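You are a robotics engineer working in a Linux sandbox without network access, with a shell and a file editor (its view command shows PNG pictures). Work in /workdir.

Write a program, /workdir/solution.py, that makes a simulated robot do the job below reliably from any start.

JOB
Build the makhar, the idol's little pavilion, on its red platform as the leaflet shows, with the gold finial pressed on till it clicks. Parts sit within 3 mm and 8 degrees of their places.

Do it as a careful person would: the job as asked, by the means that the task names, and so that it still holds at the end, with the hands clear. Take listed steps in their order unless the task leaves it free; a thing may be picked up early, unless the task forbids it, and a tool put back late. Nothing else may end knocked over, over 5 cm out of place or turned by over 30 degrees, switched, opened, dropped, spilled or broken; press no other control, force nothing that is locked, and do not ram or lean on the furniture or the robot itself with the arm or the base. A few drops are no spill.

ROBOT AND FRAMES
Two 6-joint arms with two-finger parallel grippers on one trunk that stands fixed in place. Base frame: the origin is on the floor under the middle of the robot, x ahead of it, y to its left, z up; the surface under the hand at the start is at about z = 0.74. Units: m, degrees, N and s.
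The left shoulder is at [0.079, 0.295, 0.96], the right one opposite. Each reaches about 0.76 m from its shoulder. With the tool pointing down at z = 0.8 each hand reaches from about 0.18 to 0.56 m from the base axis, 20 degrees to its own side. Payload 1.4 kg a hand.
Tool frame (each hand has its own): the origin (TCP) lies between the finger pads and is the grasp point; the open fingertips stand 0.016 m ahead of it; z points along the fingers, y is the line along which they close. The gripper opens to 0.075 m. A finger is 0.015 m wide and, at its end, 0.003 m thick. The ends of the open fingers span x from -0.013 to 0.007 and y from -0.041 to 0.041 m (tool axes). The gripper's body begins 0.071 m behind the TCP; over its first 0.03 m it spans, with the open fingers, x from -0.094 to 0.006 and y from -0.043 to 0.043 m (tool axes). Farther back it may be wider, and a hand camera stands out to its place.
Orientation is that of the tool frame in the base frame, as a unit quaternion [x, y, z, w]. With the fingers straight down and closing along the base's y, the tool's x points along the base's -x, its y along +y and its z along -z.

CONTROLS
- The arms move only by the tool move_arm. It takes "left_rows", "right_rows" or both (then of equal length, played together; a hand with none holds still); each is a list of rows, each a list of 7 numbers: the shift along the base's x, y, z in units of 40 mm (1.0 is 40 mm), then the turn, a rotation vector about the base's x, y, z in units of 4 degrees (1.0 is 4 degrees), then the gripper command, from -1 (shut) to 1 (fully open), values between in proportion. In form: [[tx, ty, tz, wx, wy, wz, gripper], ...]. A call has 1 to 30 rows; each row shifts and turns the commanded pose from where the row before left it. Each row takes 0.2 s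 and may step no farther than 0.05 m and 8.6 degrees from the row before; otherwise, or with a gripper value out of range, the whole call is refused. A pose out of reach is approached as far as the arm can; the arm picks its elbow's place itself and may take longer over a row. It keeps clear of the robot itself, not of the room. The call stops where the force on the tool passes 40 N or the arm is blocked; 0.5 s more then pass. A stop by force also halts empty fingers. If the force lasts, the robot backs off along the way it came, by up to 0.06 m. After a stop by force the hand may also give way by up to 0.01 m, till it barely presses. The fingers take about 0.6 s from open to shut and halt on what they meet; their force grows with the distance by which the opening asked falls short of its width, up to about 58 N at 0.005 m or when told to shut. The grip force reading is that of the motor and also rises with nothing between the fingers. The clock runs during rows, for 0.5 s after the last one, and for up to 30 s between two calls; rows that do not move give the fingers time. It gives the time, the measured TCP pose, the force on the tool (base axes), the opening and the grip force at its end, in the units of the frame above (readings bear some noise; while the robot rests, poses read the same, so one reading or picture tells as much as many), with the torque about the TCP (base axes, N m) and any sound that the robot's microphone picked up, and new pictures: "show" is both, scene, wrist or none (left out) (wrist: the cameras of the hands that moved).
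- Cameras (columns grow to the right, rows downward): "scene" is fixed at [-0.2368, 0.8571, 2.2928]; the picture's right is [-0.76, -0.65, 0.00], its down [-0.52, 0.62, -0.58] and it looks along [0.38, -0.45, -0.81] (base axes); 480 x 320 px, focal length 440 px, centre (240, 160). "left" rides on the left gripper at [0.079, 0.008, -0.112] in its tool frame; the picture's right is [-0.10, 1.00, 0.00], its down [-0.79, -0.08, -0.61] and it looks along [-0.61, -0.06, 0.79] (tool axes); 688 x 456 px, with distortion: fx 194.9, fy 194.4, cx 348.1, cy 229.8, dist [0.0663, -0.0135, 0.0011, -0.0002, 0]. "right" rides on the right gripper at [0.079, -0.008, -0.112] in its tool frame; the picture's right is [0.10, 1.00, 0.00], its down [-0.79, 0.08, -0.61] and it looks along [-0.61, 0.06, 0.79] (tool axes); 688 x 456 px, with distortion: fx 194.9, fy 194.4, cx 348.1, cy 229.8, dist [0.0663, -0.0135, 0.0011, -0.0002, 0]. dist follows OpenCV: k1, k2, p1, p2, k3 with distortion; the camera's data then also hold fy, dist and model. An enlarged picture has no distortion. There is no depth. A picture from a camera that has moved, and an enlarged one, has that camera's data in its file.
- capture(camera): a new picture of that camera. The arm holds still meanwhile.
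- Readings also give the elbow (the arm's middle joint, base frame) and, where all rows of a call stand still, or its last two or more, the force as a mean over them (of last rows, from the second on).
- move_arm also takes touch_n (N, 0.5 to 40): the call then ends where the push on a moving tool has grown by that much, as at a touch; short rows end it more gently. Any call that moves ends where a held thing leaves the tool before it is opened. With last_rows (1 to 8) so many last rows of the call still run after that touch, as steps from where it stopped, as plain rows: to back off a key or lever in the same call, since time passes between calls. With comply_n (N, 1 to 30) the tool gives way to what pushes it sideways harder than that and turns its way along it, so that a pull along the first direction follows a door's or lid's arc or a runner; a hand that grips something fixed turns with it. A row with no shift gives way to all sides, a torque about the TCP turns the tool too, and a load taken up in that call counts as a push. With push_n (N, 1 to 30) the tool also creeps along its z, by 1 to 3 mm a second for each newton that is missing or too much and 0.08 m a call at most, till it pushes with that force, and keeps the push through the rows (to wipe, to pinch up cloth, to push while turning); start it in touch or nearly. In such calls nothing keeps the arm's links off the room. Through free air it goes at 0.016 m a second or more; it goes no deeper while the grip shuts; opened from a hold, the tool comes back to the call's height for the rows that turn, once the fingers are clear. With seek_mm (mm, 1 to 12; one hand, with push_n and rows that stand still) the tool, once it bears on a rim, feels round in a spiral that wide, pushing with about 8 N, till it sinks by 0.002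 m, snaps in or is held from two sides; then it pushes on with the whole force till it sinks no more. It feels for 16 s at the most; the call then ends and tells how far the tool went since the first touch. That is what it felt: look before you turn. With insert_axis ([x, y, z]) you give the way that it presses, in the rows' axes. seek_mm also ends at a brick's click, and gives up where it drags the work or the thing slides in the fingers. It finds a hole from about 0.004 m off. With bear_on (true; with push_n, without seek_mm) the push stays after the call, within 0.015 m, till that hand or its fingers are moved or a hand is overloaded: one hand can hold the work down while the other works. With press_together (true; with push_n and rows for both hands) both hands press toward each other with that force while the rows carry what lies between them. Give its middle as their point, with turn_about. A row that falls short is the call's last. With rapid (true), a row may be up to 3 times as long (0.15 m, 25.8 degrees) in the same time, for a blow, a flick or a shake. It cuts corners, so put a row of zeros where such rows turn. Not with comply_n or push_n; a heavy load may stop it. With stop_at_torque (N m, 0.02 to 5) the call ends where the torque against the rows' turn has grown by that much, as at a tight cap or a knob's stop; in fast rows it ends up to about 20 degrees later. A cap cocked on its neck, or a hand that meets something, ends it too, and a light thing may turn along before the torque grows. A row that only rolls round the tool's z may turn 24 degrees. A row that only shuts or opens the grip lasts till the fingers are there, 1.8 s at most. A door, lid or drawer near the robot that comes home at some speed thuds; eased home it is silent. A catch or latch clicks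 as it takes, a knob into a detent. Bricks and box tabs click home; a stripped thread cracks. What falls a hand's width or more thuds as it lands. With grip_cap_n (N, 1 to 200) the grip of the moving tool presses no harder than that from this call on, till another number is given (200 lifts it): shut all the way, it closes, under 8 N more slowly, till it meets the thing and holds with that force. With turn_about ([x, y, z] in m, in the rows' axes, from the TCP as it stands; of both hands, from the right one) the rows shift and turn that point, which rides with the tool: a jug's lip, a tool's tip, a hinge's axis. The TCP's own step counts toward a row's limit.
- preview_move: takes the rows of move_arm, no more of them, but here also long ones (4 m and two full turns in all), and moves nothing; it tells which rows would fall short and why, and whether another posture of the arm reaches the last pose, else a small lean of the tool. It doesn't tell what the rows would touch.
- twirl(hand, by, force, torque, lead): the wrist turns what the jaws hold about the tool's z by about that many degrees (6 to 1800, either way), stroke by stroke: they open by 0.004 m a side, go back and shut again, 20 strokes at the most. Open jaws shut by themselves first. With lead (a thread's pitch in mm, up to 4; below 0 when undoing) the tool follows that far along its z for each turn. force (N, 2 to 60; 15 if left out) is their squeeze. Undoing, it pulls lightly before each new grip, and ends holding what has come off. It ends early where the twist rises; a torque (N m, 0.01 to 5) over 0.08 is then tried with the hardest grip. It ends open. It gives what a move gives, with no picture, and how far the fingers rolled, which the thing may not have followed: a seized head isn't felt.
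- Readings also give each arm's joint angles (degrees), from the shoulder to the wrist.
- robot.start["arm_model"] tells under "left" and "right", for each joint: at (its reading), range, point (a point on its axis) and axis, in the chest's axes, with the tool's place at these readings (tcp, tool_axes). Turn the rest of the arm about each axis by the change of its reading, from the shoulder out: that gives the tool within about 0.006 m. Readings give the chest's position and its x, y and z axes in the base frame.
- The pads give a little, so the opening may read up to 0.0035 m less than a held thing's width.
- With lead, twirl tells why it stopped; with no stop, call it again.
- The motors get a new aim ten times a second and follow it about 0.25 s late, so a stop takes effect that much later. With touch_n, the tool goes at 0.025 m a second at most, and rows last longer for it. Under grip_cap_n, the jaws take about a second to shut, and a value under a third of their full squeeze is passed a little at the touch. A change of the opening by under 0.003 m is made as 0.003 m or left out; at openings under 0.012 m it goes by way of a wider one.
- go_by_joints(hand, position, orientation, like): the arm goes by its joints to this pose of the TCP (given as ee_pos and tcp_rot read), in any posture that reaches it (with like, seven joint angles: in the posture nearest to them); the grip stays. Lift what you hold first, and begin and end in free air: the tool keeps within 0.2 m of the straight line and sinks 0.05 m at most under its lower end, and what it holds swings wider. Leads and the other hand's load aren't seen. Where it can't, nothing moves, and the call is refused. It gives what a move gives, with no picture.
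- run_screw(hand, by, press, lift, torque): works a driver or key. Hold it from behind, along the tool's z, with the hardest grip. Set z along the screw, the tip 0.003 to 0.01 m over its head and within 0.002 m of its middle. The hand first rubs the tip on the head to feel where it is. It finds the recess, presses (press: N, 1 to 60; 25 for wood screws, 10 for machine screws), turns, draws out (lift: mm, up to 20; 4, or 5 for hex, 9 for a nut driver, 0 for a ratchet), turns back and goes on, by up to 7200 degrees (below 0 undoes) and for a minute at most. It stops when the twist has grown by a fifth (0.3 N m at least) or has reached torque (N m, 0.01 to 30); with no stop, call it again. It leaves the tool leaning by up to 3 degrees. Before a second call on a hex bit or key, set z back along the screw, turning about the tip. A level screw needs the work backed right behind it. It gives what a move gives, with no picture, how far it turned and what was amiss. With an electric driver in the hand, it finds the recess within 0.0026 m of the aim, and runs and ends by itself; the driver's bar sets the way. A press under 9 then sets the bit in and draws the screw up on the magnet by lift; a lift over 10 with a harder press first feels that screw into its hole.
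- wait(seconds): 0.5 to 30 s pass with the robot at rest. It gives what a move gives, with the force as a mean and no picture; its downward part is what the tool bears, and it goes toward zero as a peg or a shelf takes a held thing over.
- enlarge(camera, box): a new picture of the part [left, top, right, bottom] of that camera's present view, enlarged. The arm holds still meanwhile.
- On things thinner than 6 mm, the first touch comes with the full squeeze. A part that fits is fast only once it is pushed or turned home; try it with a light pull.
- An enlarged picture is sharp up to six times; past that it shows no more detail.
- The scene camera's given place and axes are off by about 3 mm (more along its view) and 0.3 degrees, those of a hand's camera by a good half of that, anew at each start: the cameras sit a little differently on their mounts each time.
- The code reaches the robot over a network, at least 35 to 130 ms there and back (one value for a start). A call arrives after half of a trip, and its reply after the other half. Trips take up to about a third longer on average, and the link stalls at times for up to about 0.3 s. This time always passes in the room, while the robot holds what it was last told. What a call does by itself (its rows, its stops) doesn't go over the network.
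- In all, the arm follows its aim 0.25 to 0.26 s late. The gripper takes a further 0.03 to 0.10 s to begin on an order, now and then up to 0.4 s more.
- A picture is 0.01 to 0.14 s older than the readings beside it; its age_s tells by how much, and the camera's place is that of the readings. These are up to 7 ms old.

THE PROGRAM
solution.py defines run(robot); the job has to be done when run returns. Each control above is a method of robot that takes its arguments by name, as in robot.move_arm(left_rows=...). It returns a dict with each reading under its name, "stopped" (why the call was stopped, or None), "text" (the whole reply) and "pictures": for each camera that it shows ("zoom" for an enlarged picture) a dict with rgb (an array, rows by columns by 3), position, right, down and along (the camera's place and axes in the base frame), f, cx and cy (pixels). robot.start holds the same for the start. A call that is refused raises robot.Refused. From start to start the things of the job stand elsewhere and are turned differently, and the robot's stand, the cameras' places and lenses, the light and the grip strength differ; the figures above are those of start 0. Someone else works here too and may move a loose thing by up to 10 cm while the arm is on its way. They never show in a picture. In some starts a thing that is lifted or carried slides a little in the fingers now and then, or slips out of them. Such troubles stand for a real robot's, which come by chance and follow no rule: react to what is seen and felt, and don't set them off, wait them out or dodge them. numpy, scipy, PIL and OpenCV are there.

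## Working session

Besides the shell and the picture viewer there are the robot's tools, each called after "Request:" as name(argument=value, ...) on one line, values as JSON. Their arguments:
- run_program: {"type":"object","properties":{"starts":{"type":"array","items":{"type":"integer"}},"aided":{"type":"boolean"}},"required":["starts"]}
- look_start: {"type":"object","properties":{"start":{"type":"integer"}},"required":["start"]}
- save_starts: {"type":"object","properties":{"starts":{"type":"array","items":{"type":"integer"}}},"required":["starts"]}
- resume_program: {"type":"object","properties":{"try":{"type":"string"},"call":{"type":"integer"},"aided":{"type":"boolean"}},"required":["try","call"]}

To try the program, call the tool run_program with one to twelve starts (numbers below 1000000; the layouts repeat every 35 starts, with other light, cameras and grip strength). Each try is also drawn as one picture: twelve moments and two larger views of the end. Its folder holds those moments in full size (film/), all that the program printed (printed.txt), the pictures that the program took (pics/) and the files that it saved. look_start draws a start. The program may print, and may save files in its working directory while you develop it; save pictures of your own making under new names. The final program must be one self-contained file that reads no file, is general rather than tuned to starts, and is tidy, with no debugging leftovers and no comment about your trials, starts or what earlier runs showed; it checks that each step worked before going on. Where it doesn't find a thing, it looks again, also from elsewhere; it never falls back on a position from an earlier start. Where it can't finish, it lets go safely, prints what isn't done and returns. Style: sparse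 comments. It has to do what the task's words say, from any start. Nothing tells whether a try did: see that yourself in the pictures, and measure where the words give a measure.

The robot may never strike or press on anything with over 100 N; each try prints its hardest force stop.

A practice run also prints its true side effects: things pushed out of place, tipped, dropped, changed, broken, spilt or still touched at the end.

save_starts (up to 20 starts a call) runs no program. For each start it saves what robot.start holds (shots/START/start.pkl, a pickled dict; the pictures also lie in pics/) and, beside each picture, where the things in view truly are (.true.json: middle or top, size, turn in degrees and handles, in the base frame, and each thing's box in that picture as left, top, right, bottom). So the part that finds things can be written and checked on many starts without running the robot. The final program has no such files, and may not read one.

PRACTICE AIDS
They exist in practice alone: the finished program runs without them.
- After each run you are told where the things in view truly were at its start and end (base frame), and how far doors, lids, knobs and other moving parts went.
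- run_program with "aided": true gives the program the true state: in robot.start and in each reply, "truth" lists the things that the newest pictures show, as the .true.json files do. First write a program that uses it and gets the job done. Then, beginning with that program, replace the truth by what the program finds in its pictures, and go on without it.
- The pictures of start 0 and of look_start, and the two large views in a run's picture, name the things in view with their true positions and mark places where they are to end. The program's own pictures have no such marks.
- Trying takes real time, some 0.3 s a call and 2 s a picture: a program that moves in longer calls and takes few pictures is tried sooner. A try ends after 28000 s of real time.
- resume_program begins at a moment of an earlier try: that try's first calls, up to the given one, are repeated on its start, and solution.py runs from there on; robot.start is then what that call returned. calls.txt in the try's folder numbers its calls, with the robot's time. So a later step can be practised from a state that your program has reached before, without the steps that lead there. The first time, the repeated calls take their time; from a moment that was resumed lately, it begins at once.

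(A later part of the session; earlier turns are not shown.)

Request:
run_program(starts=[0,2,5,8,9,12,15,19,31,32])

```text
start 0: the program ran to its end; ended at 959 s after 1012 calls; force stops 0; side effects: none; picture: runs/020_start0/film.png
truly, at the start (base frame, m): red platform middle [0.49, 0.071, 0.759], turned -92.0 degrees; yellow seat middle [0.322, 0.242, 0.761], turned -16.0 degrees; green back panel middle [0.483, -0.335, 0.812], turned 0.0 degrees; green railing middle [0.438, -0.125, 0.779], turned -90.0 degrees; green railing middle [0.438, -0.225, 0.779], turned -90.0 degrees; cream pillar middle [0.61, -0.345, 0.859], turned -90.0 degrees; cream pillar middle [0.61, -0.265, 0.859], turned -90.0 degrees; cream pillar middle [0.61, -0.185, 0.859], turned -90.0 degrees; cream pillar middle [0.61, -0.105, 0.859], turned -90.0 degrees; red beam middle [0.334, -0.175, 0.766], turned -90.0 degrees; orange arch middle [0.493, -0.18, 0.783], turned -90.0 degrees; red beam middle [0.388, -0.175, 0.766], turned -90.0 degrees; orange arch middle [0.549, -0.18, 0.783], turned -90.0 degrees; red roof middle [0.543, 0.315, 0.794], turned -90.0 degrees; yellow corner dome middle [0.345, 0.467, 0.768], turned 77.0 degrees; yellow corner dome middle [0.47, 0.474, 0.768], turned -78.0 degrees
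truly, at the end (base frame, m): red platform middle [0.489, 0.069, 0.759], turned -91.0 degrees; yellow seat middle [0.493, 0.069, 0.777], turned 89.0 degrees; green back panel middle [0.543, 0.068, 0.816], turned 89.0 degrees; green railing middle [0.49, 0.147, 0.783], turned -1.0 degrees; green railing middle [0.488, -0.009, 0.783], turned 179.0 degrees; cream pillar middle [0.542, -0.01, 0.857], turned -62.0 degrees; cream pillar middle [0.432, -0.008, 0.857], turned -31.0 degrees; cream pillar middle [0.435, 0.148, 0.857], turned -60.0 degrees; cream pillar middle [0.545, 0.146, 0.857], turned -76.0 degrees; red beam middle [0.49, 0.147, 0.924], turned -1.0 degrees; orange arch middle [0.543, 0.069, 0.915], turned -91.0 degrees; red beam middle [0.488, -0.009, 0.924], turned 179.0 degrees; orange arch middle [0.433, 0.07, 0.915], turned -91.0 degrees; red roof middle [0.489, 0.069, 0.984], turned -91.0 degrees; yellow corner dome middle [0.432, -0.009, 0.964], turned 57.0 degrees; yellow corner dome middle [0.542, -0.01, 0.964], turned -153.0 degrees

start 2: the program ran to its end; ended at 628 s after 696 calls; force stops 0; side effects: makhar knob is still touched; picture: runs/020_start2/film.png
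truly, at the start (base frame, m): red platform middle [0.464, 0.014, 0.759], turned -102.0 degrees; yellow seat middle [0.301, 0.184, 0.759], turned 50.0 degrees; green back panel middle [0.483, -0.385, 0.812], turned 0.0 degrees; green railing middle [0.438, -0.175, 0.779], turned -90.0 degrees; green railing middle [0.438, -0.275, 0.779], turned -90.0 degrees; cream pillar middle [0.61, -0.395, 0.859], turned -90.0 degrees; cream pillar middle [0.61, -0.315, 0.859], turned -90.0 degrees; cream pillar middle [0.61, -0.235, 0.859], turned -90.0 degrees; cream pillar middle [0.61, -0.155, 0.859], turned -90.0 degrees; red beam middle [0.334, -0.225, 0.766], turned -90.0 degrees; orange arch middle [0.493, -0.23, 0.783], turned -90.0 degrees; red beam middle [0.388, -0.225, 0.766], turned -90.0 degrees; orange arch middle [0.549, -0.23, 0.783], turned -90.0 degrees; red roof middle [0.543, 0.265, 0.794], turned -90.0 degrees; yellow corner dome middle [0.314, 0.441, 0.768], turned -72.0 degrees; yellow corner dome middle [0.351, 0.5, 0.756], turned -177.0 degrees
truly, at the end (base frame, m): red platform middle [0.463, 0.014, 0.759], turned -102.0 degrees; yellow seat middle [0.468, 0.013, 0.777], turned 168.0 degrees; green back panel middle [0.517, 0.003, 0.816], turned 78.0 degrees; green railing middle [0.48, 0.09, 0.783], turned -12.0 degrees; green railing middle [0.447, -0.062, 0.783], turned 168.0 degrees; cream pillar middle [0.426, 0.102, 0.857], turned -27.0 degrees; cream pillar middle [0.501, -0.073, 0.857], turned -56.0 degrees; cream pillar middle [0.393, -0.05, 0.857], turned -12.0 degrees; cream pillar middle [0.533, 0.079, 0.857], turned -99.0 degrees; red beam middle [0.48, 0.091, 0.924], turned -12.0 degrees; orange arch middle [0.517, 0.003, 0.915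], turned -102.0 degrees; red beam middle [0.447, -0.062, 0.924], turned 168.0 degrees; orange arch middle [0.409, 0.026, 0.915], turned -102.0 degrees; red roof middle [0.463, 0.014, 0.984], turned -102.0 degrees; yellow corner dome middle [0.268, 0.438, 1.025], turned -13.0 degrees; yellow corner dome middle [0.351, 0.5, 0.756], turned -177.0 degrees
Not finished: the corner dome couldn't be put in place. Not in place: ['corner dome', 'corner dome', 'corner dome', 'corner dome', 'orange dome', 'green dome', 'finial']

start 5: the program ran to its end; ended at 868 s after 944 calls; force stops 0; side effects: none; picture: runs/020_start5/film.png
truly, at the start (base frame, m): red platform middle [0.438, -0.104, 0.759], turned -8.0 degrees; yellow seat middle [0.278, 0.086, 0.761], turned -15.0 degrees; green back panel middle [0.433, -0.485, 0.812], turned 0.0 degrees; green railing middle [0.388, -0.275, 0.779], turned -90.0 degrees; green railing middle [0.388, -0.375, 0.779], turned -90.0 degrees; cream pillar middle [0.56, -0.495, 0.859], turned -90.0 degrees; cream pillar middle [0.56, -0.415, 0.859], turned -90.0 degrees; cream pillar middle [0.56, -0.335, 0.859], turned -90.0 degrees; cream pillar middle [0.56, -0.255, 0.859], turned -90.0 degrees; red beam middle [0.284, -0.325, 0.766], turned -90.0 degrees; orange arch middle [0.443, -0.33, 0.783], turned -90.0 degrees; red beam middle [0.338, -0.325, 0.766], turned -90.0 degrees; orange arch middle [0.499, -0.33, 0.783], turned -90.0 degrees; red roof middle [0.493, 0.165, 0.794], turned -90.0 degrees; yellow corner dome middle [0.312, 0.366, 0.756], turned -176.0 degrees; yellow corner dome middle [0.444, 0.383, 0.75], turned 6.0 degrees
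truly, at the end (base frame, m): red platform middle [0.438, -0.104, 0.759], turned -8.0 degrees; yellow seat middle [0.439, -0.1, 0.777], turned -99.0 degrees; green back panel middle [0.446, -0.05, 0.816], turned -8.0 degrees; green railing middle [0.361, -0.093, 0.783], turned -99.0 degrees; green railing middle [0.515, -0.116, 0.783], turned 82.0 degrees; cream pillar middle [0.524, -0.062, 0.857], turned -9.0 degrees; cream pillar middle [0.507, -0.171, 0.857], turned -84.0 degrees; cream pillar middle [0.353, -0.147, 0.857], turned 112.0 degrees; cream pillar middle [0.369, -0.038, 0.857], turned 7.0 degrees; red beam middle [0.361, -0.093, 0.924], turned -99.0 degrees; orange arch middle [0.447, -0.05, 0.915], turned -9.0 degrees; red beam middle [0.516, -0.117, 0.924], turned -99.0 degrees; orange arch middle [0.43, -0.159, 0.915], turned 171.0 degrees; red roof middle [0.438, -0.104, 0.984], turned 172.0 degrees; yellow corner dome middle [0.353, -0.148, 0.964], turned -165.0 degrees; yellow corner dome middle [0.369, -0.038, 0.964], turned -128.0 degrees

start 8: the program ran to its end; ended at 569 s after 566 calls; force stops 0; side effects: none; picture: runs/020_start8/film.png
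truly, at the start (base frame, m): red platform middle [0.551, 0.115, 0.759], turned -86.0 degrees; yellow seat middle [0.328, 0.291, 0.761], turned -136.0 degrees; green back panel middle [0.483, -0.285, 0.812], turned 0.0 degrees; green railing middle [0.438, -0.075, 0.779], turned -90.0 degrees; green railing middle [0.438, -0.175, 0.779], turned -90.0 degrees; cream pillar middle [0.61, -0.295, 0.859], turned -90.0 degrees; cream pillar middle [0.61, -0.215, 0.859], turned -90.0 degrees; cream pillar middle [0.61, -0.135, 0.859], turned -90.0 degrees; cream pillar middle [0.61, -0.055, 0.859], turned -90.0 degrees; red beam middle [0.334, -0.125, 0.766], turned -90.0 degrees; orange arch middle [0.493, -0.13, 0.783], turned -90.0 degrees; red beam middle [0.388, -0.125, 0.766], turned -90.0 degrees; orange arch middle [0.549, -0.13, 0.783], turned -90.0 degrees; red roof middle [0.544, 0.425, 0.794], turned -93.0 degrees; yellow corner dome middle [0.402, 0.592, 0.75], turned 20.0 degrees; yellow corner dome middle [0.522, 0.572, 0.756], turned -5.0 degrees
truly, at the end (base frame, m): red platform middle [0.551, 0.115, 0.759], turned -86.0 degrees; yellow seat middle [0.555, 0.115, 0.777], turned 4.0 degrees; green back panel middle [0.605, 0.118, 0.816], turned 94.0 degrees; green railing middle [0.546, 0.193, 0.783], turned 4.0 degrees; green railing middle [0.555, 0.037, 0.783], turned 4.0 degrees; cream pillar middle [0.611, 0.041, 0.858], turned -55.0 degrees; cream pillar middle [0.501, 0.034, 0.858], turned -71.0 degrees; cream pillar middle [0.491, 0.189, 0.857], turned -63.0 degrees; cream pillar middle [0.601, 0.197, 0.857], turned -71.0 degrees; red beam middle [0.545, 0.193, 0.924], turned 4.0 degrees; orange arch middle [0.493, -0.13, 0.783], turned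 -90.0 degrees; red beam middle [0.555, 0.038, 0.924], turned 4.0 degrees; orange arch middle [0.549, -0.13, 0.783], turned -90.0 degrees; red roof middle [0.544, 0.425, 0.794], turned -93.0 degrees; yellow corner dome middle [0.402, 0.592, 0.75], turned 20.0 degrees; yellow corner dome middle [0.522, 0.572, 0.756], turned -5.0 degrees
Not finished: the arch couldn't be put in place. Not in place: ['arch', 'arch', 'roof', 'corner dome', 'corner dome', 'corner dome', 'corner dome', 'orange dome', 'green dome', 'finial']

start 9: the program ran to its end; ended at 172 s after 208 calls; force stops 0; side effects: none; picture: runs/020_start9/film.png
truly, at the start (base frame, m): red platform middle [0.482, 0.07, 0.759], turned 15.0 degrees; yellow seat middle [0.355, 0.246, 0.76], turned 57.0 degrees; green back panel middle [0.533, -0.335, 0.812], turned 0.0 degrees; green railing middle [0.488, -0.125, 0.779], turned -90.0 degrees; green railing middle [0.488, -0.225, 0.779], turned -90.0 degrees; cream pillar middle [0.66, -0.345, 0.859], turned -90.0 degrees; cream pillar middle [0.66, -0.265, 0.859], turned -90.0 degrees; cream pillar middle [0.66, -0.185, 0.859], turned -90.0 degrees; cream pillar middle [0.66, -0.105, 0.859], turned -90.0 degrees; red beam middle [0.384, -0.175, 0.766], turned -90.0 degrees; orange arch middle [0.422, -0.288, 0.765], turned 4.0 degrees; red beam middle [0.438, -0.175, 0.766], turned -90.0 degrees; orange arch middle [0.599, -0.18, 0.783], turned -90.0 degrees; red roof middle [0.593, 0.315, 0.794], turned -90.0 degrees; yellow corner dome middle [0.576, 0.45, 0.768], turned 160.0 degrees; yellow corner dome middle [0.394, 0.472, 0.768], turned 67.0 degrees
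truly, at the end (base frame, m): red platform middle [0.482, 0.069, 0.759], turned 15.0 degrees; yellow seat middle [0.481, 0.074, 0.777], turned 15.0 degrees; green back panel middle [0.467, 0.122, 0.816], turned 15.0 degrees; green railing middle [0.48, -0.126, 0.779], turned -87.0 degrees; green railing middle [0.488, -0.226, 0.779], turned -87.0 degrees; cream pillar middle [0.665, -0.338, 0.859], turned -87.0 degrees; cream pillar middle [0.661, -0.258, 0.859], turned -88.0 degrees; cream pillar middle [0.657, -0.178, 0.859], turned -87.0 degrees; cream pillar middle [0.654, -0.098, 0.859], turned -87.0 degrees; red beam middle [0.382, -0.18, 0.766], turned -88.0 degrees; orange arch middle [0.425, -0.292, 0.765], turned 6.0 degrees; red beam middle [0.436, -0.178, 0.766], turned -88.0 degrees; orange arch middle [0.597, -0.176, 0.783], turned -88.0 degrees; red roof middle [0.593, 0.315, 0.794], turned -90.0 degrees; yellow corner dome middle [0.576, 0.45, 0.768], turned 160.0 degrees; yellow corner dome middle [0.394, 0.472, 0.768], turned 67.0 degrees
Not finished: the railing couldn't be put in place. Not in place: ['railing', 'railing', 'pillar', 'pillar', 'pillar', 'pillar', 'beam', 'beam', 'arch', 'arch', 'roof', 'corner dome', 'corner dome', 'corner dome', 'corner dome', 'orange dome', 'green dome', 'finial']

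start 12: the program ran to its end; ended at 1050 s after 1078 calls; force stops 0; side effects: none; picture: runs/020_start12/film.png
truly, at the start (base frame, m): red platform middle [0.47, 0.007, 0.759], turned -81.0 degrees; yellow seat middle [0.403, 0.19, 0.761], turned -90.0 degrees; green back panel middle [0.533, -0.385, 0.812], turned 0.0 degrees; green railing middle [0.488, -0.175, 0.779], turned -90.0 degrees; green railing middle [0.488, -0.275, 0.779], turned -90.0 degrees; cream pillar middle [0.66, -0.395, 0.859], turned -90.0 degrees; cream pillar middle [0.66, -0.315, 0.859], turned -90.0 degrees; cream pillar middle [0.66, -0.235, 0.859], turned -90.0 degrees; cream pillar middle [0.66, -0.155, 0.859], turned -90.0 degrees; red beam middle [0.384, -0.225, 0.766], turned -90.0 degrees; orange arch middle [0.462, -0.34, 0.763], turned -1.0 degrees; red beam middle [0.438, -0.225, 0.766], turned -90.0 degrees; orange arch middle [0.599, -0.23, 0.783], turned -90.0 degrees; red roof middle [0.593, 0.265, 0.794], turned -90.0 degrees; yellow corner dome middle [0.327, 0.376, 0.75], turned -64.0 degrees; yellow corner dome middle [0.462, 0.469, 0.756], turned 17.0 degrees
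truly, at the end (base frame, m): red platform middle [0.47, 0.007, 0.759], turned -81.0 degrees; yellow seat middle [0.476, 0.007, 0.777], turned -170.0 degrees; green back panel middle [0.524, 0.016, 0.816], turned 99.0 degrees; green railing middle [0.457, 0.083, 0.783], turned -171.0 degrees; green railing middle [0.483, -0.07, 0.783], turned -171.0 degrees; cream pillar middle [0.403, 0.075, 0.857], turned -23.0 degrees; cream pillar middle [0.537, -0.061, 0.857], turned -65.0 degrees; cream pillar middle [0.429, -0.079, 0.857], turned -21.0 degrees; cream pillar middle [0.512, 0.093, 0.857], turned -80.0 degrees; red beam middle [0.458, 0.084, 0.924], turned 9.0 degrees; orange arch middle [0.524, 0.016, 0.915], turned 99.0 degrees; red beam middle [0.483, -0.07, 0.924], turned -170.0 degrees; orange arch middle [0.416, -0.002, 0.915], turned -81.0 degrees; red roof middle [0.47, 0.007, 0.984], turned -81.0 degrees; yellow corner dome middle [0.428, -0.079, 0.964], turned 8.0 degrees; yellow corner dome middle [0.512, 0.093, 0.964], turned -76.0 degrees

start 15: the program ran to its end; ended at 189 s after 232 calls; force stops 0; side effects: makhar rail is still touched; picture: runs/020_start15/film.png
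truly, at the start (base frame, m): red platform middle [0.464, -0.003, 0.759], turned 13.0 degrees; yellow seat middle [0.3, 0.199, 0.759], turned -68.0 degrees; green back panel middle [0.483, -0.385, 0.812], turned 0.0 degrees; green railing middle [0.438, -0.175, 0.779], turned -90.0 degrees; green railing middle [0.438, -0.275, 0.779], turned -90.0 degrees; cream pillar middle [0.61, -0.395, 0.859], turned -90.0 degrees; cream pillar middle [0.61, -0.315, 0.859], turned -90.0 degrees; cream pillar middle [0.61, -0.235, 0.859], turned -90.0 degrees; cream pillar middle [0.61, -0.155, 0.859], turned -90.0 degrees; red beam middle [0.334, -0.225, 0.766], turned -90.0 degrees; orange arch middle [0.493, -0.23, 0.783], turned -90.0 degrees; red beam middle [0.388, -0.225, 0.766], turned -90.0 degrees; orange arch middle [0.549, -0.23, 0.783], turned -90.0 degrees; red roof middle [0.543, 0.265, 0.794], turned -90.0 degrees; yellow corner dome middle [0.366, 0.487, 0.756], turned -91.0 degrees; yellow corner dome middle [0.321, 0.457, 0.756], turned 85.0 degrees
truly, at the end (base frame, m): red platform middle [0.464, -0.003, 0.759], turned 13.0 degrees; yellow seat middle [0.464, 0.002, 0.777], turned -167.0 degrees; green back panel middle [0.454, 0.046, 0.816], turned 13.0 degrees; green railing middle [0.26, 0.444, 1.012], turned 19.0 degrees; green railing middle [0.419, -0.253, 0.779], turned -86.0 degrees; cream pillar middle [0.599, -0.36, 0.859], turned -87.0 degrees; cream pillar middle [0.593, -0.281, 0.859], turned -87.0 degrees; cream pillar middle [0.588, -0.201, 0.859], turned -87.0 degrees; cream pillar middle [0.582, -0.121, 0.859], turned -87.0 degrees; red beam middle [0.312, -0.209, 0.766], turned -87.0 degrees; orange arch middle [0.471, -0.204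, 0.783], turned -86.0 degrees; red beam middle [0.366, -0.206, 0.766], turned -86.0 degrees; orange arch middle [0.527, -0.2, 0.783], turned -86.0 degrees; red roof middle [0.543, 0.265, 0.794], turned -90.0 degrees; yellow corner dome middle [0.366, 0.487, 0.756], turned -91.0 degrees; yellow corner dome middle [0.321, 0.457, 0.756], turned 85.0 degrees
Not finished: the railing couldn't be put in place. Not in place: ['railing', 'railing', 'pillar', 'pillar', 'pillar', 'pillar', 'beam', 'beam', 'arch', 'arch', 'roof', 'corner dome', 'corner dome', 'corner dome', 'corner dome', 'orange dome', 'green dome', 'finial']

start 19: the program ran to its end; ended at 1067 s after 1059 calls; force stops 0; side effects: none; picture: runs/020_start19/film.png
truly, at the start (base frame, m): red platform middle [0.524, -0.09, 0.759], turned -101.0 degrees; yellow seat middle [0.353, 0.09, 0.761], turned -90.0 degrees; green back panel middle [0.483, -0.485, 0.812], turned 0.0 degrees; green railing middle [0.438, -0.275, 0.779], turned -90.0 degrees; green railing middle [0.438, -0.375, 0.779], turned -90.0 degrees; cream pillar middle [0.61, -0.495, 0.859], turned -90.0 degrees; cream pillar middle [0.61, -0.415, 0.859], turned -90.0 degrees; cream pillar middle [0.61, -0.335, 0.859], turned -90.0 degrees; cream pillar middle [0.61, -0.255, 0.859], turned -90.0 degrees; red beam middle [0.334, -0.325, 0.766], turned -90.0 degrees; orange arch middle [0.493, -0.33, 0.783], turned -90.0 degrees; red beam middle [0.388, -0.325, 0.766], turned -90.0 degrees; orange arch middle [0.582, -0.323, 0.778], turned -90.0 degrees; red roof middle [0.543, 0.165, 0.794], turned -90.0 degrees; yellow corner dome middle [0.276, 0.374, 0.752], turned 19.0 degrees; yellow corner dome middle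 [0.423, 0.386, 0.752], turned -15.0 degrees
truly, at the end (base frame, m): red platform middle [0.524, -0.09, 0.759], turned -101.0 degrees; yellow seat middle [0.529, -0.091, 0.777], turned 168.0 degrees; green back panel middle [0.578, -0.1, 0.816], turned 79.0 degrees; green railing middle [0.509, -0.166, 0.783], turned 169.0 degrees; green railing middle [0.54, -0.013, 0.783], turned -11.0 degrees; cream pillar middle [0.485, -0.002, 0.857], turned -32.0 degrees; cream pillar middle [0.562, -0.177, 0.857], turned -44.0 degrees; cream pillar middle [0.593, -0.024, 0.857], turned -86.0 degrees; cream pillar middle [0.454, -0.155, 0.857], turned -116.0 degrees; red beam middle [0.54, -0.013, 0.924], turned -11.0 degrees; orange arch middle [0.578, -0.1, 0.915], turned -101.0 degrees; red beam middle [0.509, -0.166, 0.924], turned -11.0 degrees; orange arch middle [0.47, -0.079, 0.915], turned -102.0 degrees; red roof middle [0.523, -0.089, 0.984], turned -101.0 degrees; yellow corner dome middle [0.593, -0.023, 0.964], turned -158.0 degrees; yellow corner dome middle [0.485, -0.003, 0.964], turned -135.0 degrees

start 31: the program ran to its end; ended at 965 s after 1046 calls; force stops 0; side effects: none; picture: runs/020_start31/film.png
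truly, at the start (base frame, m): red platform middle [0.466, -0.055, 0.759], turned 168.0 degrees; yellow seat middle [0.353, 0.14, 0.761], turned -90.0 degrees; green back panel middle [0.483, -0.435, 0.812], turned 0.0 degrees; green railing middle [0.438, -0.225, 0.779], turned -90.0 degrees; green railing middle [0.438, -0.325, 0.779], turned -90.0 degrees; cream pillar middle [0.61, -0.445, 0.859], turned -90.0 degrees; cream pillar middle [0.61, -0.365, 0.859], turned -90.0 degrees; cream pillar middle [0.61, -0.285, 0.859], turned -90.0 degrees; cream pillar middle [0.61, -0.205, 0.859], turned -90.0 degrees; red beam middle [0.334, -0.275, 0.766], turned -90.0 degrees; orange arch middle [0.493, -0.28, 0.783], turned -90.0 degrees; red beam middle [0.388, -0.275, 0.766], turned -90.0 degrees; orange arch middle [0.549, -0.28, 0.783], turned -90.0 degrees; red roof middle [0.543, 0.215, 0.794], turned -90.0 degrees; yellow corner dome middle [0.467, 0.359, 0.768], turned 111.0 degrees; yellow corner dome middle [0.373, 0.434, 0.756], turned 126.0 degrees
truly, at the end (base frame, m): red platform middle [0.466, -0.056, 0.759], turned 168.0 degrees; yellow seat middle [0.465, -0.06, 0.777], turned 168.0 degrees; green back panel middle [0.456, -0.105, 0.816], turned -12.0 degrees; green railing middle [0.542, -0.072, 0.783], turned -102.0 degrees; green railing middle [0.389, -0.04, 0.783], turned 78.0 degrees; cream pillar middle [0.554, -0.018, 0.857], turned -56.0 degrees; cream pillar middle [0.378, -0.093, 0.857], turned 4.0 degrees; cream pillar middle [0.531, -0.126, 0.857], turned -43.0 degrees; cream pillar middle [0.4, 0.014, 0.857], turned -26.0 degrees; red beam middle [0.39, -0.039, 0.924], turned 78.0 degrees; orange arch middle [0.477, -0.002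, 0.915], turned 168.0 degrees; red beam middle [0.542, -0.072, 0.924], turned -102.0 degrees; orange arch middle [0.455, -0.109, 0.915], turned 168.0 degrees; red roof middle [0.466, -0.056, 0.984], turned 168.0 degrees; yellow corner dome middle [0.531, -0.126, 0.964], turned 35.0 degrees; yellow corner dome middle [0.554, -0.018, 0.964], turned 133.0 degrees

start 32: the program ran to its end; ended at 963 s after 1015 calls; force stops 0; side effects: none; picture: runs/020_start32/film.png
truly, at the start (base frame, m): red platform middle [0.516, 0.005, 0.759], turned 78.0 degrees; yellow seat middle [0.35, 0.198, 0.761], turned -90.0 degrees; green back panel middle [0.483, -0.385, 0.812], turned 0.0 degrees; green railing middle [0.438, -0.175, 0.779], turned -90.0 degrees; green railing middle [0.438, -0.275, 0.779], turned -90.0 degrees; cream pillar middle [0.61, -0.395, 0.859], turned -90.0 degrees; cream pillar middle [0.61, -0.315, 0.859], turned -90.0 degrees; cream pillar middle [0.61, -0.235, 0.859], turned -90.0 degrees; cream pillar middle [0.61, -0.155, 0.859], turned -90.0 degrees; red beam middle [0.334, -0.225, 0.766], turned -90.0 degrees; orange arch middle [0.493, -0.23, 0.783], turned -90.0 degrees; red beam middle [0.388, -0.225, 0.766], turned -90.0 degrees; orange arch middle [0.549, -0.23, 0.783], turned -90.0 degrees; red roof middle [0.54, 0.274, 0.794], turned -90.0 degrees; yellow corner dome middle [0.414, 0.355, 0.768], turned 152.0 degrees; yellow corner dome middle [0.465, 0.412, 0.768], turned 147.0 degrees
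truly, at the end (base frame, m): red platform middle [0.516, 0.005, 0.759], turned 78.0 degrees; yellow seat middle [0.511, 0.006, 0.777], turned -12.0 degrees; green back panel middle [0.462, 0.017, 0.816], turned 78.0 degrees; green railing middle [0.532, 0.081, 0.783], turned 168.0 degrees; green railing middle [0.499, -0.071, 0.783], turned 168.0 degrees; cream pillar middle [0.479, 0.093, 0.857], turned -12.0 degrees; cream pillar middle [0.553, -0.083, 0.857], turned -72.0 degrees; cream pillar middle [0.446, -0.059, 0.857], turned -87.0 degrees; cream pillar middle [0.586, 0.07, 0.857], turned -42.0 degrees; red beam middle [0.532, 0.081, 0.924], turned -12.0 degrees; orange arch middle [0.57, -0.006, 0.915], turned -102.0 degrees; red beam middle [0.5, -0.071, 0.924], turned 168.0 degrees; orange arch middle [0.462, 0.017, 0.915], turned -102.0 degrees; red roof middle [0.516, 0.005, 0.984], turned -102.0 degrees; yellow corner dome middle [0.586, 0.069, 0.964], turned 173.0 degrees; yellow corner dome middle [0.553, -0.083, 0.964], turned 155.0 degrees
```

```bash
cd /workdir; cat tools/sum.py tools/log.sh; for s in 0 2 5 8 9 12 15 19 31 32; do echo "== $s"; grep -E "TROUBLE|CLICK|CRASH|END|TEXT|PREVIEW|LEAN|BLOCKED|FORGET" runs/020_start$s/out.txt | cut -c1-150 | uniq -f1 -c | head -30; done
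```

```text
"""one line per part of a run's log"""
import sys,re,glob
for d in sorted(sum((glob.glob(f'/workdir/runs/{a}*') for a in sys.argv[1:]),[])):
    out=[]; cur=''
    for l in open(d+'/out.txt'):
        w=l.split()
        if len(w)<2: continue
        k=w[1]
        if k=='CHECKPOINT': out.append(cur); cur=f'{w[0]}:{w[2][:3]} '
        elif k=='PICK': cur+=('A' if ' air ' in l else '')+('L' if ' left ' in l else 'R')
        elif k=='DOWN': cur+='v'
        elif k=='BLOCKED': cur+='b'
        elif k=='TROUBLE': cur+='{%s %s}'%(w[0],' '.join(w[2:])[-26:])
        elif k=='PLACED': v=re.search(r'\[(.*?)\]',l)[1].split(); cur+=' %.1f/%.0f'%tuple(map(float,v))
        elif k in('END','CRASH','FINAL','CLICK'): cur+=' '+' '.join(w[1:])[:150]
    print(d.split('/')[-1],' | '.join(out[1:]+[cur]))
#!/bin/bash
# log.sh run_start from to [regex]
awk -v a=$2 -v b=$3 '$1>=a && $1<=b' /workdir/runs/$1/out.txt | sed -E 's/^([0-9]+ STEP [a-z]+ [01]) .*\|/\1/; s/ +/ /g; s/\[ /[/g; s/ \]/]/g; s/share //' | grep -E "${4:-.}" | cut -c1-160
== 0
      1 277 LEAN [0.3  4.83]
      1 301 LEAN [1.61 1.1 ]
      1 411 BLOCKED 13.7 of 16.8
      1 477 LEAN [1.02 0.33]
      1 981 CLICK False
      1 1003 TEXT None ['heard: snap']
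      1 1003 CLICK True
      1 1005 TEXT None ['heard: pop']
      1 1012 END placed 20 real 1589 cpu 49 sim 958 mem 151
== 2
      1 280 LEAN [0.88 4.83]
      1 303 LEAN [0.66 0.22]
      1 464 LEAN [0.64 0.16]
     11 692 TROUBLE no corner dome can be brought to its place
      1 696 END placed 13 real 817 cpu 35 sim 628 mem 154
== 5
      1 304 LEAN [0.68 0.23]
      1 460 LEAN [0.55 0.24]
      1 937 TEXT None ['heard: snap']
      1 937 CLICK True
      1 944 END placed 20 real 1213 cpu 50 sim 867 mem 144
== 8
      1 264 LEAN [0.59 4.77]
      1 285 LEAN [0.9  4.49]
      1 471 LEAN [0.9  0.09]
     12 562 TROUBLE no arch can be brought to its place
      1 566 END placed 10 real 663 cpu 57 sim 569 mem 155
== 9
      1 202 TEXT stopped in row 2 (left hand): the arm was blocked; the commanded pose is now the measured one ['stops so far: 1']
      1 205 TROUBLE stopped in row 2 (left hand): the arm was blocked; the commanded pose is now the measured one
     11 205 TROUBLE no railing can be brought to its place
      1 208 END placed 2 real 239 cpu 35 sim 172 mem 155
== 12
      1 170 BLOCKED 8.9 of 10.0
      1 320 LEAN [0.61 4.8 ]
      1 341 LEAN [0.46 0.1 ]
      1 495 LEAN [0.45 0.12]
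      1 1043 CLICK False
      1 1069 TEXT None ['heard: snap']
      1 1069 CLICK True
      1 1072 TEXT None ['heard: pop']
      1 1078 END placed 20 real 1720 cpu 63 sim 1050 mem 158
== 15
      1 201 TEXT stopped in row 2 (left hand): the arm was blocked; the commanded pose is now the measured one ['stops so far: 1']
      1 204 TROUBLE stopped in row 2 (left hand): the arm was blocked; the commanded pose is now the measured one
      1 214 TEXT stopped in row 2 (left hand): the arm was blocked; the commanded pose is now the measured one ['stops so far: 2']
      1 217 TROUBLE stopped in row 2 (left hand): the arm was blocked; the commanded pose is now the measured one
      9 228 TROUBLE no railing can be brought to its place
      1 232 END placed 2 real 253 cpu 20 sim 188 mem 145
== 19
      1 273 LEAN [0.76 0.13]
      1 428 BLOCKED 14.2 of 16.8
      1 438 BLOCKED 14.3 of 16.8
      1 451 BLOCKED 14.6 of 16.8
      1 470 LEAN [0.68 0.55]
      1 609 TROUBLE the arch has moved
      1 1051 TEXT None ['heard: snap']
      1 1051 CLICK True
      1 1059 END placed 20 real 1672 cpu 59 sim 1067 mem 150
== 31
      1 262 BLOCKED 10.4 of 12.0
      1 292 LEAN [0.3  4.79]
      1 312 LEAN [0.49 3.57]
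      1 478 LEAN [0.89 4.82]
      1 499 LEAN [1.38 0.07]
      1 1038 TEXT None ['heard: snap']
      1 1038 CLICK True
      1 1046 END placed 20 real 1476 cpu 52 sim 964 mem 156
== 32
      1 185 BLOCKED 11.3 of 12.0
      1 296 LEAN [0.42 0.12]
      1 460 LEAN [0.59 0.08]
      1 1006 TEXT None ['heard: snap']
      1 1006 CLICK True
      1 1015 END placed 20 real 1578 cpu 48 sim 963 mem 150
```

View /workdir/runs/020_start0/film.png

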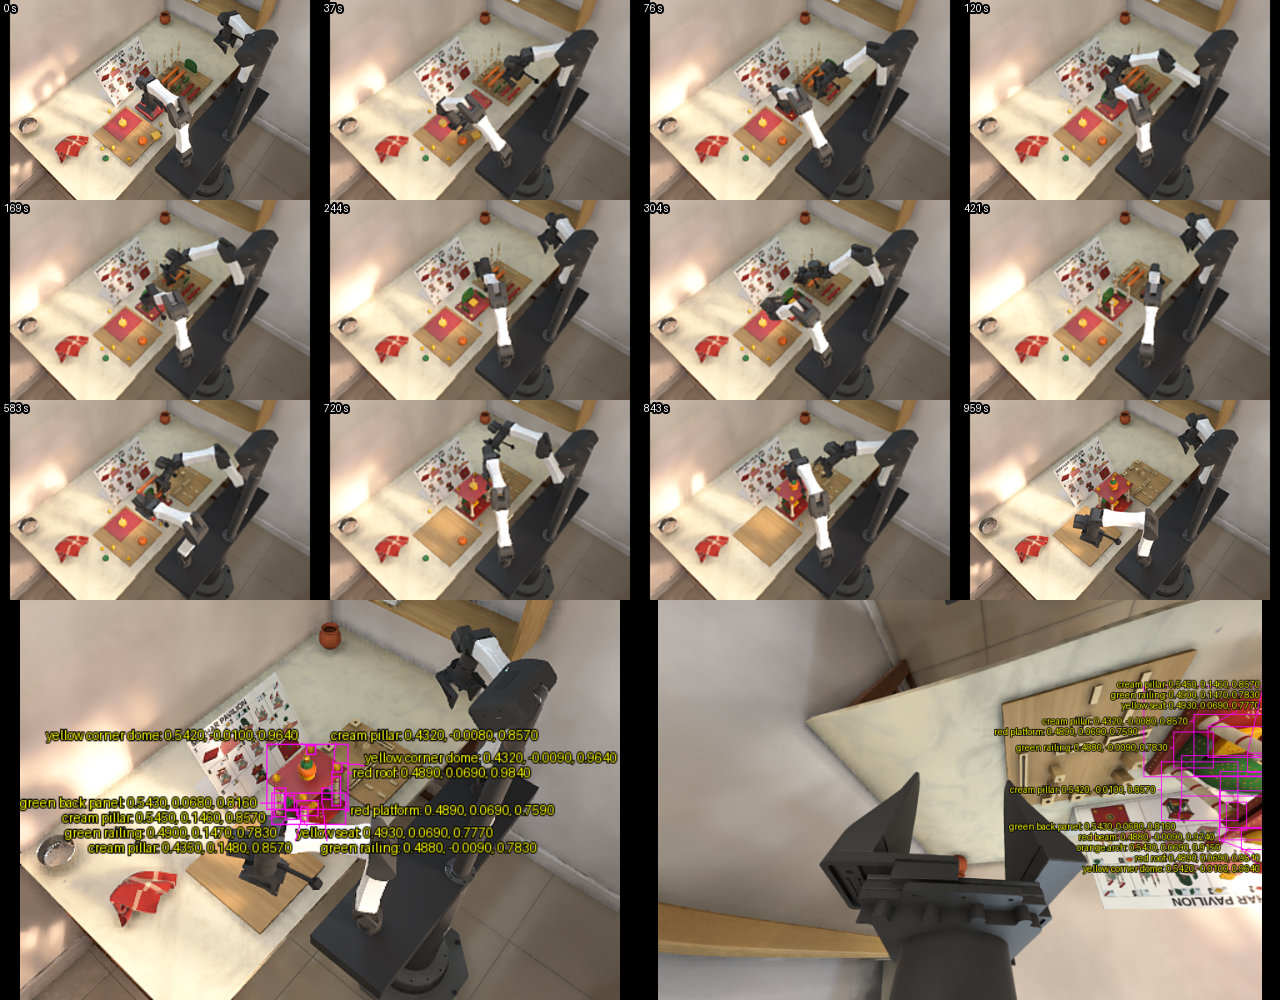

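```bash
cd /workdir; tools/log.sh 020_start0 935 1012 | grep -v "^[0-9]* STEP.* 0 " ; echo; tools/log.sh 020_start12 1020 1078 "PICK|BEAR|TEXT|PLACED|HELD|SEATED|WIDTH"; for s in 5 19 31 32; do echo == $s; grep -n "CHECKPOINT press" -B12 -A16 runs/020_start$s/out.txt | grep -E "PICK|BEAR|TEXT|PLACED" | sed -E 's/^[0-9]+-//; s/ +/ /g' | cut -c1-150; done
```

```text
935 LOOK left finial 1.00 n 132 q 0.98 s 5 [-1.61 1.47 -0.42 0.52 0.14 -0.02] #389
937 LOOK left finial 1.00 n 129 q 0.96 s 3 [0.57 0.53 -0.58 0.33 -0.02 0.23] #390
940 WIDTH 20.7 for 22.0
943 LOOK left finial 0.75 n 90 q 0.96 s 0 [0.1 -0.87 -0.31 -0.01 0.04 -0.09] #391
943 HELD [1.98 0.29] width 20.7
943 INSERT finial left [0. 0. 0.27] lean 97 [-43.25 15.87 135.06 -70.62 41.95 6.46]
943 OBSERVER [0.5 -0.07 1.11]
945 TRAVEL right 2 [0.5 -0.07 1.11] [-0.89 -1.52 1.93 0.01 -0.19 -0.04] care 1
947 TRAVEL left 4 [0.48 0.07 1.05] [0.07 0.65 -3.39 0.63 0.37 0.39] care 1
947 OBSERVER [0.5 -0.07 1.11]
948 LOOK left roof 0.39 n 135 q 0.95 s 1 [-0.5 -0.34 -0.4 0.11 0.01 0.01] #392
949 LOOK left finial 0.75 n 88 q 0.89 s 0 [0.34 -0.03 0.22 -0.06 0.27 0.] #393
950 LOOK right roof 0.48 n 205 q 0.95 s 2 [-0.35 1.06 -0.21 -0.03 0.03 -0.07] #394
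951 LOOK right finial 0.69 n 61 q 0.92 s 1 [-0.77 0.08 -0.48 -0.24 0.11 0.] #395
953 LOOK left roof 0.40 n 40 q 0.88 s 0 [-0.22 0.16 0.08 -0.11 -0.02 -0.] #396
954 LOOK left finial 0.70 n 74 q 0.88 s 0 [0.3 -0.03 0.27 -0. 0. 0.] #397
955 LOOK right roof 0.46 n 191 q 0.94 s 0 [-0.06 0.21 -0.14 -0.01 -0.06 0.01] #398
956 LOOK right finial 0.64 n 62 q 0.92 s 0 [-0.21 0.07 -0.16 0.29 -0.1 -0.] #399
956 HOVER [0.16 0.35 2.79 0.29 0.05 0.21] sd [0.18 0.23 0.16]
957 STEP left 1 [-0.21 0.26 -0.51 0.14 0.31 0.12]
957 ENTRY [-0.24 0.29 -6.55 0.14 0.31 0.12]
958 STEP left 1 [0.72 -0.78 2.55 -0.25 -0.18 0.2]
960 BEAR left 2.5 [0.69 -0.26 0.6 -0.04 -0.03 0.2] [-0.1, -1.1, 1.6] w 20.7
960 SEATED [0.69 -0.24 1.15 -0.04 -0.03 0.2]
965 LOOK left finial 0.69 n 83 q 0.85 s 0 [-0.81 0.04 -0.64 -0.19 0.58 -0.] #400
966 LOOK right finial 1.00 n 107 q 0.97 s 1 [0.26 0.46 -0.55 0.66 -0.59 -0.] #401
966 PLACED finial [1.88 0.05] [0.29 0.83 1.66 -0. -0.05 0.] 0
966 PICK finial left rest [0.48 0.07 1.03] lean 30 grasp [-6.1 0. 16.56] [0.5 0. -0.87]
968 TRAVEL left 4 [0.47 0.08 1.07] [-0.68 -2.25 2.54 0.54 -1.06 -0.09] care 1
969 LOOK left finial 1.00 n 110 q 0.93 s 3 [-0.33 -0.99 -0.74 0.49 0.76 -0.] #402
971 LOOK left finial 1.00 n 110 q 0.90 s 5 [0.36 0.94 -0.15 0.43 0.48 -0.] #403
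973 WIDTH 20.7 for 22.0
974 LOOK left finial 0.76 n 73 q 0.95 s 1 [0.46 -0.43 1.26 0.45 -0.4 -0.] #404
974 HELD [0.84 0.62] width 20.7
974 CHECKPOINT press real 1387 cpu 48 sim 917
975 BEAR left 6 [-0.91 -1.03 0.54 0.6 0.15 -0.02] [7.6, -3.8, 11.4] w 20.7
976 BEAR left 10 [-1.23 -0.63 -0.91 0.56 0.5 -0.03] [-1.0, 0.7, 8.1] w 20.7
977 BEAR left 14 [-1.94 -0.11 -1.91 0.52 0.66 -0.12] [3.1, -2.2, 15.5] w 20.7
978 BEAR left 18 [-3.76 0.2 -4.27 0.6 0.98 -0.02] [4.4, -2.2, 19.7] w 20.7
979 BEAR left 22 [-3.62 0.48 -5.07 0.64 1.19 0.01] [-4.8, 1.7, 17.0] w 20.7
980 BEAR left 26 [-3.71 0.73 -8.35 0.89 1.66 -0.08] [-0.3, 0.3, 22.4] w 20.7
981 BEAR left 30 [-3.75 0.35 -11.67 1.05 2.2 -0.06] [0.4, -0.4, 25.8] w 20.7
981 CLICK False
987 LOOK left finial 1.00 n 110 q 0.96 s 1 [0.96 0.77 0.6 0.34 0.54 -0.] #405
988 LOOK right finial 1.00 n 103 q 0.99 s 0 [-0.15 0.18 0.17 -0.5 -0.56 0.] #406
988 PLACED finial [1.7 0.14] [0.61 0.36 1.55 -0.13 0.05 -0.] 0
988 PICK finial left rest [0.48 0.07 1.03] lean 37 grasp [-6.64 0. 15.73] [0.61 -0. -0.79]
990 TRAVEL right 2 [0.26 -0.44 1.03] [-1.76 1.73 0.92 -0.16 -0.53 0.17] care 1
992 TRAVEL left 2 [0.46 0.06 1.06] [-1.45 1.12 3.04 -0.11 -0.12 0.03] care 1
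993 LOOK left finial 1.00 n 110 q 0.89 s 0 [-0.58 -0.1 0.29 -0.28 -0.1 0.] #407
995 LOOK left finial 1.00 n 109 q 0.90 s 3 [0.13 0.85 -0.04 0.02 0.56 -0.] #408
997 WIDTH 20.7 for 22.0
998 LOOK left finial 0.75 n 73 q 0.98 s 0 [0.66 0.12 -0.28 0.26 -0.16 -0.] #409
998 HELD [0.68 0.6] width 20.7
998 CHECKPOINT press real 1512 cpu 49 sim 942
999 BEAR left 6 [-0.36 -0.38 0.06 -0.05 0.12 -0.08] [2.1, -2.0, 7.8] w 20.7
1000 BEAR left 10 [-1.6 -0.98 -1.44 -0.01 0.54 -0.18] [-5.8, 4.7, 3.7] w 20.7
1001 BEAR left 14 [-2.49 -0.6 -2.84 0.13 0.79 -0.15] [-4.6, 3.6, 9.0] w 20.7
1002 BEAR left 18 [-2.57 -0.32 -3.46 0.12 1.02 -0.11] [1.1, -0.3, 15.9] w 20.7
1003 TEXT None ['heard: snap']
1003 BEAR left 22 [-3.52 0.14 -6.64 0.33 1.42 -0.03] [3.6, -2.7, 22.1] w 20.7
1003 CLICK True
1005 TEXT None ['heard: pop']
1009 LOOK left finial 1.00 n 110 q 0.90 s 0 [0.4 -0.23 0.77 -0.16 0.77 -0.] #410
1010 LOOK right platform 0.28 n 190 q 0.78 s 8 [0.19 -1.54 0.16 -0.5 -0.26 -0.41] #411
1010 PLACED finial [1.45 0.83] [0.37 -0.45 1.33 -0.79 -0.26 0.] 0
1012 TRAVEL left 3 [0.26 0.44 1.03] [-0.71 -0.19 0.95 0.56 -0.35 0.13] care 1
1012 END placed 20 real 1589 cpu 49 sim 958 mem 151

1021 BEAR left 2.5 [-0.55 -0.14 0.42 -0.39 -0.31 -0.37] [1.1, -0.4, 2.3] w 20.5
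1021 SEATED [-0.5 -0.26 1.22 -0.39 -0.31 -0.37]
1028 PLACED finial [2.17 0.2] [-0.82 0.04 2.01 0.09 -0.17 -0.] 0
1028 PICK finial left rest [0.47 0.01 1.03] lean 30 grasp [-6.1 0. 16.56] [0.5 0. -0.87]
1035 WIDTH 20.5 for 22.0
1036 HELD [1.5 0.75] width 20.5
1037 BEAR left 6 [-0.13 -0.23 0.02 0.1 0.35 -0.1] [0.3, -0.6, 7.6] w 20.5
1038 BEAR left 10 [-0.61 0.05 -0.97 0.17 0.64 -0.17] [-3.5, 1.9, 6.5] w 20.5
1039 BEAR left 14 [-1.19 0.65 -1.58 0.32 0.82 -0.02] [4.8, -4.9, 16.9] w 20.5
1040 BEAR left 18 [-2.08 1.07 -3.43 0.44 1.12 -0.13] [-2.0, 1.4, 15.6] w 20.5
1041 BEAR left 22 [-2.64 2.23 -6.02 0.83 1.47 -0.08] [-0.1, -0.2, 18.8] w 20.5
1042 BEAR left 26 [-3.35 0.85 -9.74 1.04 1.98 -0.15] [-2.6, 1.8, 21.0] w 20.5
1043 BEAR left 30 [-3.12 1. -12.37 1.25 2.3 -0.04] [-1.2, 0.9, 24.2] w 20.5
1051 PLACED finial [1.86 0.36] [-0.57 0.28 1.74 -0.32 0.16 -0.] 0
1051 PICK finial right rest [0.47 0.01 1.03] lean 37 grasp [-6.64 0. 15.73] [0.61 -0. -0.79]
1063 WIDTH 20.8 for 22.0
1064 HELD [1.01 0.99] width 20.8
1065 BEAR right 6 [-0.53 -0.11 -0.61 -0.66 -0.05 0.05] [4.6, 3.4, 9.4] w 20.8
1066 BEAR right 10 [-0.98 -0.08 -1.79 -0.83 0.36 0.17] [-3.3, -2.5, 6.0] w 20.8
1067 BEAR right 14 [-2.26 -0.79 -3.64 -0.86 0.69 0.23] [-2.8, -0.7, 10.4] w 20.8
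1068 BEAR right 18 [-2.52 -1.05 -4.17 -1.25 1.05 0.01] [-3.1, -1.3, 12.8] w 20.8
1069 TEXT None ['heard: snap']
1069 BEAR right 22 [-3.49 -2.17 -7.69 -1.42 1.17 -0.07] [4.1, 2.9, 20.9] w 20.8
1072 TEXT None ['heard: pop']
1076 PLACED finial [1.68 1.21] [-0.82 -0.04 1.47 -1.05 -0.6 0.01] 0
== 5
922 PICK finial right rest [ 0.43 -0.11 1.03] lean 22 grasp [-5.45 -0. 17.32] [ 0.38 0. -0.92]
935 BEAR right 6 [-0.51 0.2 -0.19 -0.01 0.15 -0.02] [-5.1, -2.4, 1.4] w 20.4
936 BEAR right 10 [-0.73 -0.43 -0.94 0.02 0.37 0.04] [-3.8, -2.3, 4.5] w 20.4
937 TEXT None ['heard: snap']
937 BEAR right 14 [-2.11 -0.45 -2.38 -0.31 0.7 0.06] [-0.7, -1.6, 10.4] w 20.4
942 PLACED finial [0.57 0.34] [-0.13 -0.52 0.18 -0.21 0.27 -0. ] 0
== 19
1035 PICK finial right rest [ 0.52 -0.09 1.03] lean 30 grasp [-6.1 0. 16.56] [ 0.5 0. -0.87]
1048 BEAR right 6 [-0.43 -0.19 0.11 0.15 0.16 0. ] [7.7, 3.4, 10.0] w 20.5
1049 BEAR right 10 [-0.71 -0.21 -1.14 0.09 0.41 0.05] [4.9, 2.9, 12.3] w 20.5
1050 BEAR right 14 [-2.11 -0.42 -2.77 0. 0.76 0.1 ] [4.1, 1.5, 14.7] w 20.5
1051 TEXT None ['heard: snap']
1051 BEAR right 18 [-2.82 -0.27 -4.88 0.02 1.24 0.17] [-1.6, -0.3, 14.3] w 20.5
1057 PLACED finial [1.55 0.88] [-1.38 -0.63 0.33 -0.67 -0.58 0. ] 0
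== 31
1025 PLACED finial [2.6 0.36] [-1.3 0.4 2.21 0.16 0.33 0. ] 0
1025 PICK finial right rest [ 0.46 -0.06 1.03] lean 30 grasp [-6.1 -0. 16.56] [ 0.5 0. -0.87]
1037 BEAR right 6 [ 0.12 -1.18 0.25 -0.2 0.15 -0.12] [4.8, 3.2, 10.2] w 20.9
1038 TEXT None ['heard: snap']
1038 BEAR right 10 [-1.21 -1.35 -1.49 -0.29 0.47 0.03] [3.3, 1.8, 9.5] w 20.9
1044 PLACED finial [1.63 0.5 ] [-1.45 0.51 0.54 0.45 -0.23 -0. ] 0
== 32
991 PLACED finial [1.66 0.12] [ 0.67 -0.28 1.49 0.11 -0.05 -0. ] 0
991 PICK finial left rest [0.51 0.01 1.03] lean 45 grasp [-7.07 -0. 14.83] [ 0.71 0. -0.71]
1002 BEAR left 6 [-0.89 -0.53 -0.06 0.53 -0.06 -0.13] [-7.0, 4.7, 0.4] w 20.4
1003 BEAR left 10 [-0.49 0.74 -0.98 0.64 0.09 0.07] [2.8, -2.9, 10.4] w 20.4
1004 BEAR left 14 [-1.7 1.64 -2.74 1.07 0.5 0.01] [2.6, -2.3, 15.2] w 20.4
1005 BEAR left 18 [-2.22 1.84 -3.95 1.22 0.58 -0.09] [-2.1, 1.1, 15.7] w 20.4
1006 TEXT None ['heard: snap']
1006 BEAR left 22 [-3.23 2.92 -8.09 1.77 1.08 0.16] [-1.7, -0.7, 19.1] w 20.4
1013 PLACED finial [0.92 0.56] [-0.9 -0.1 0.18 0.43 -0.35 -0. ] 0
```

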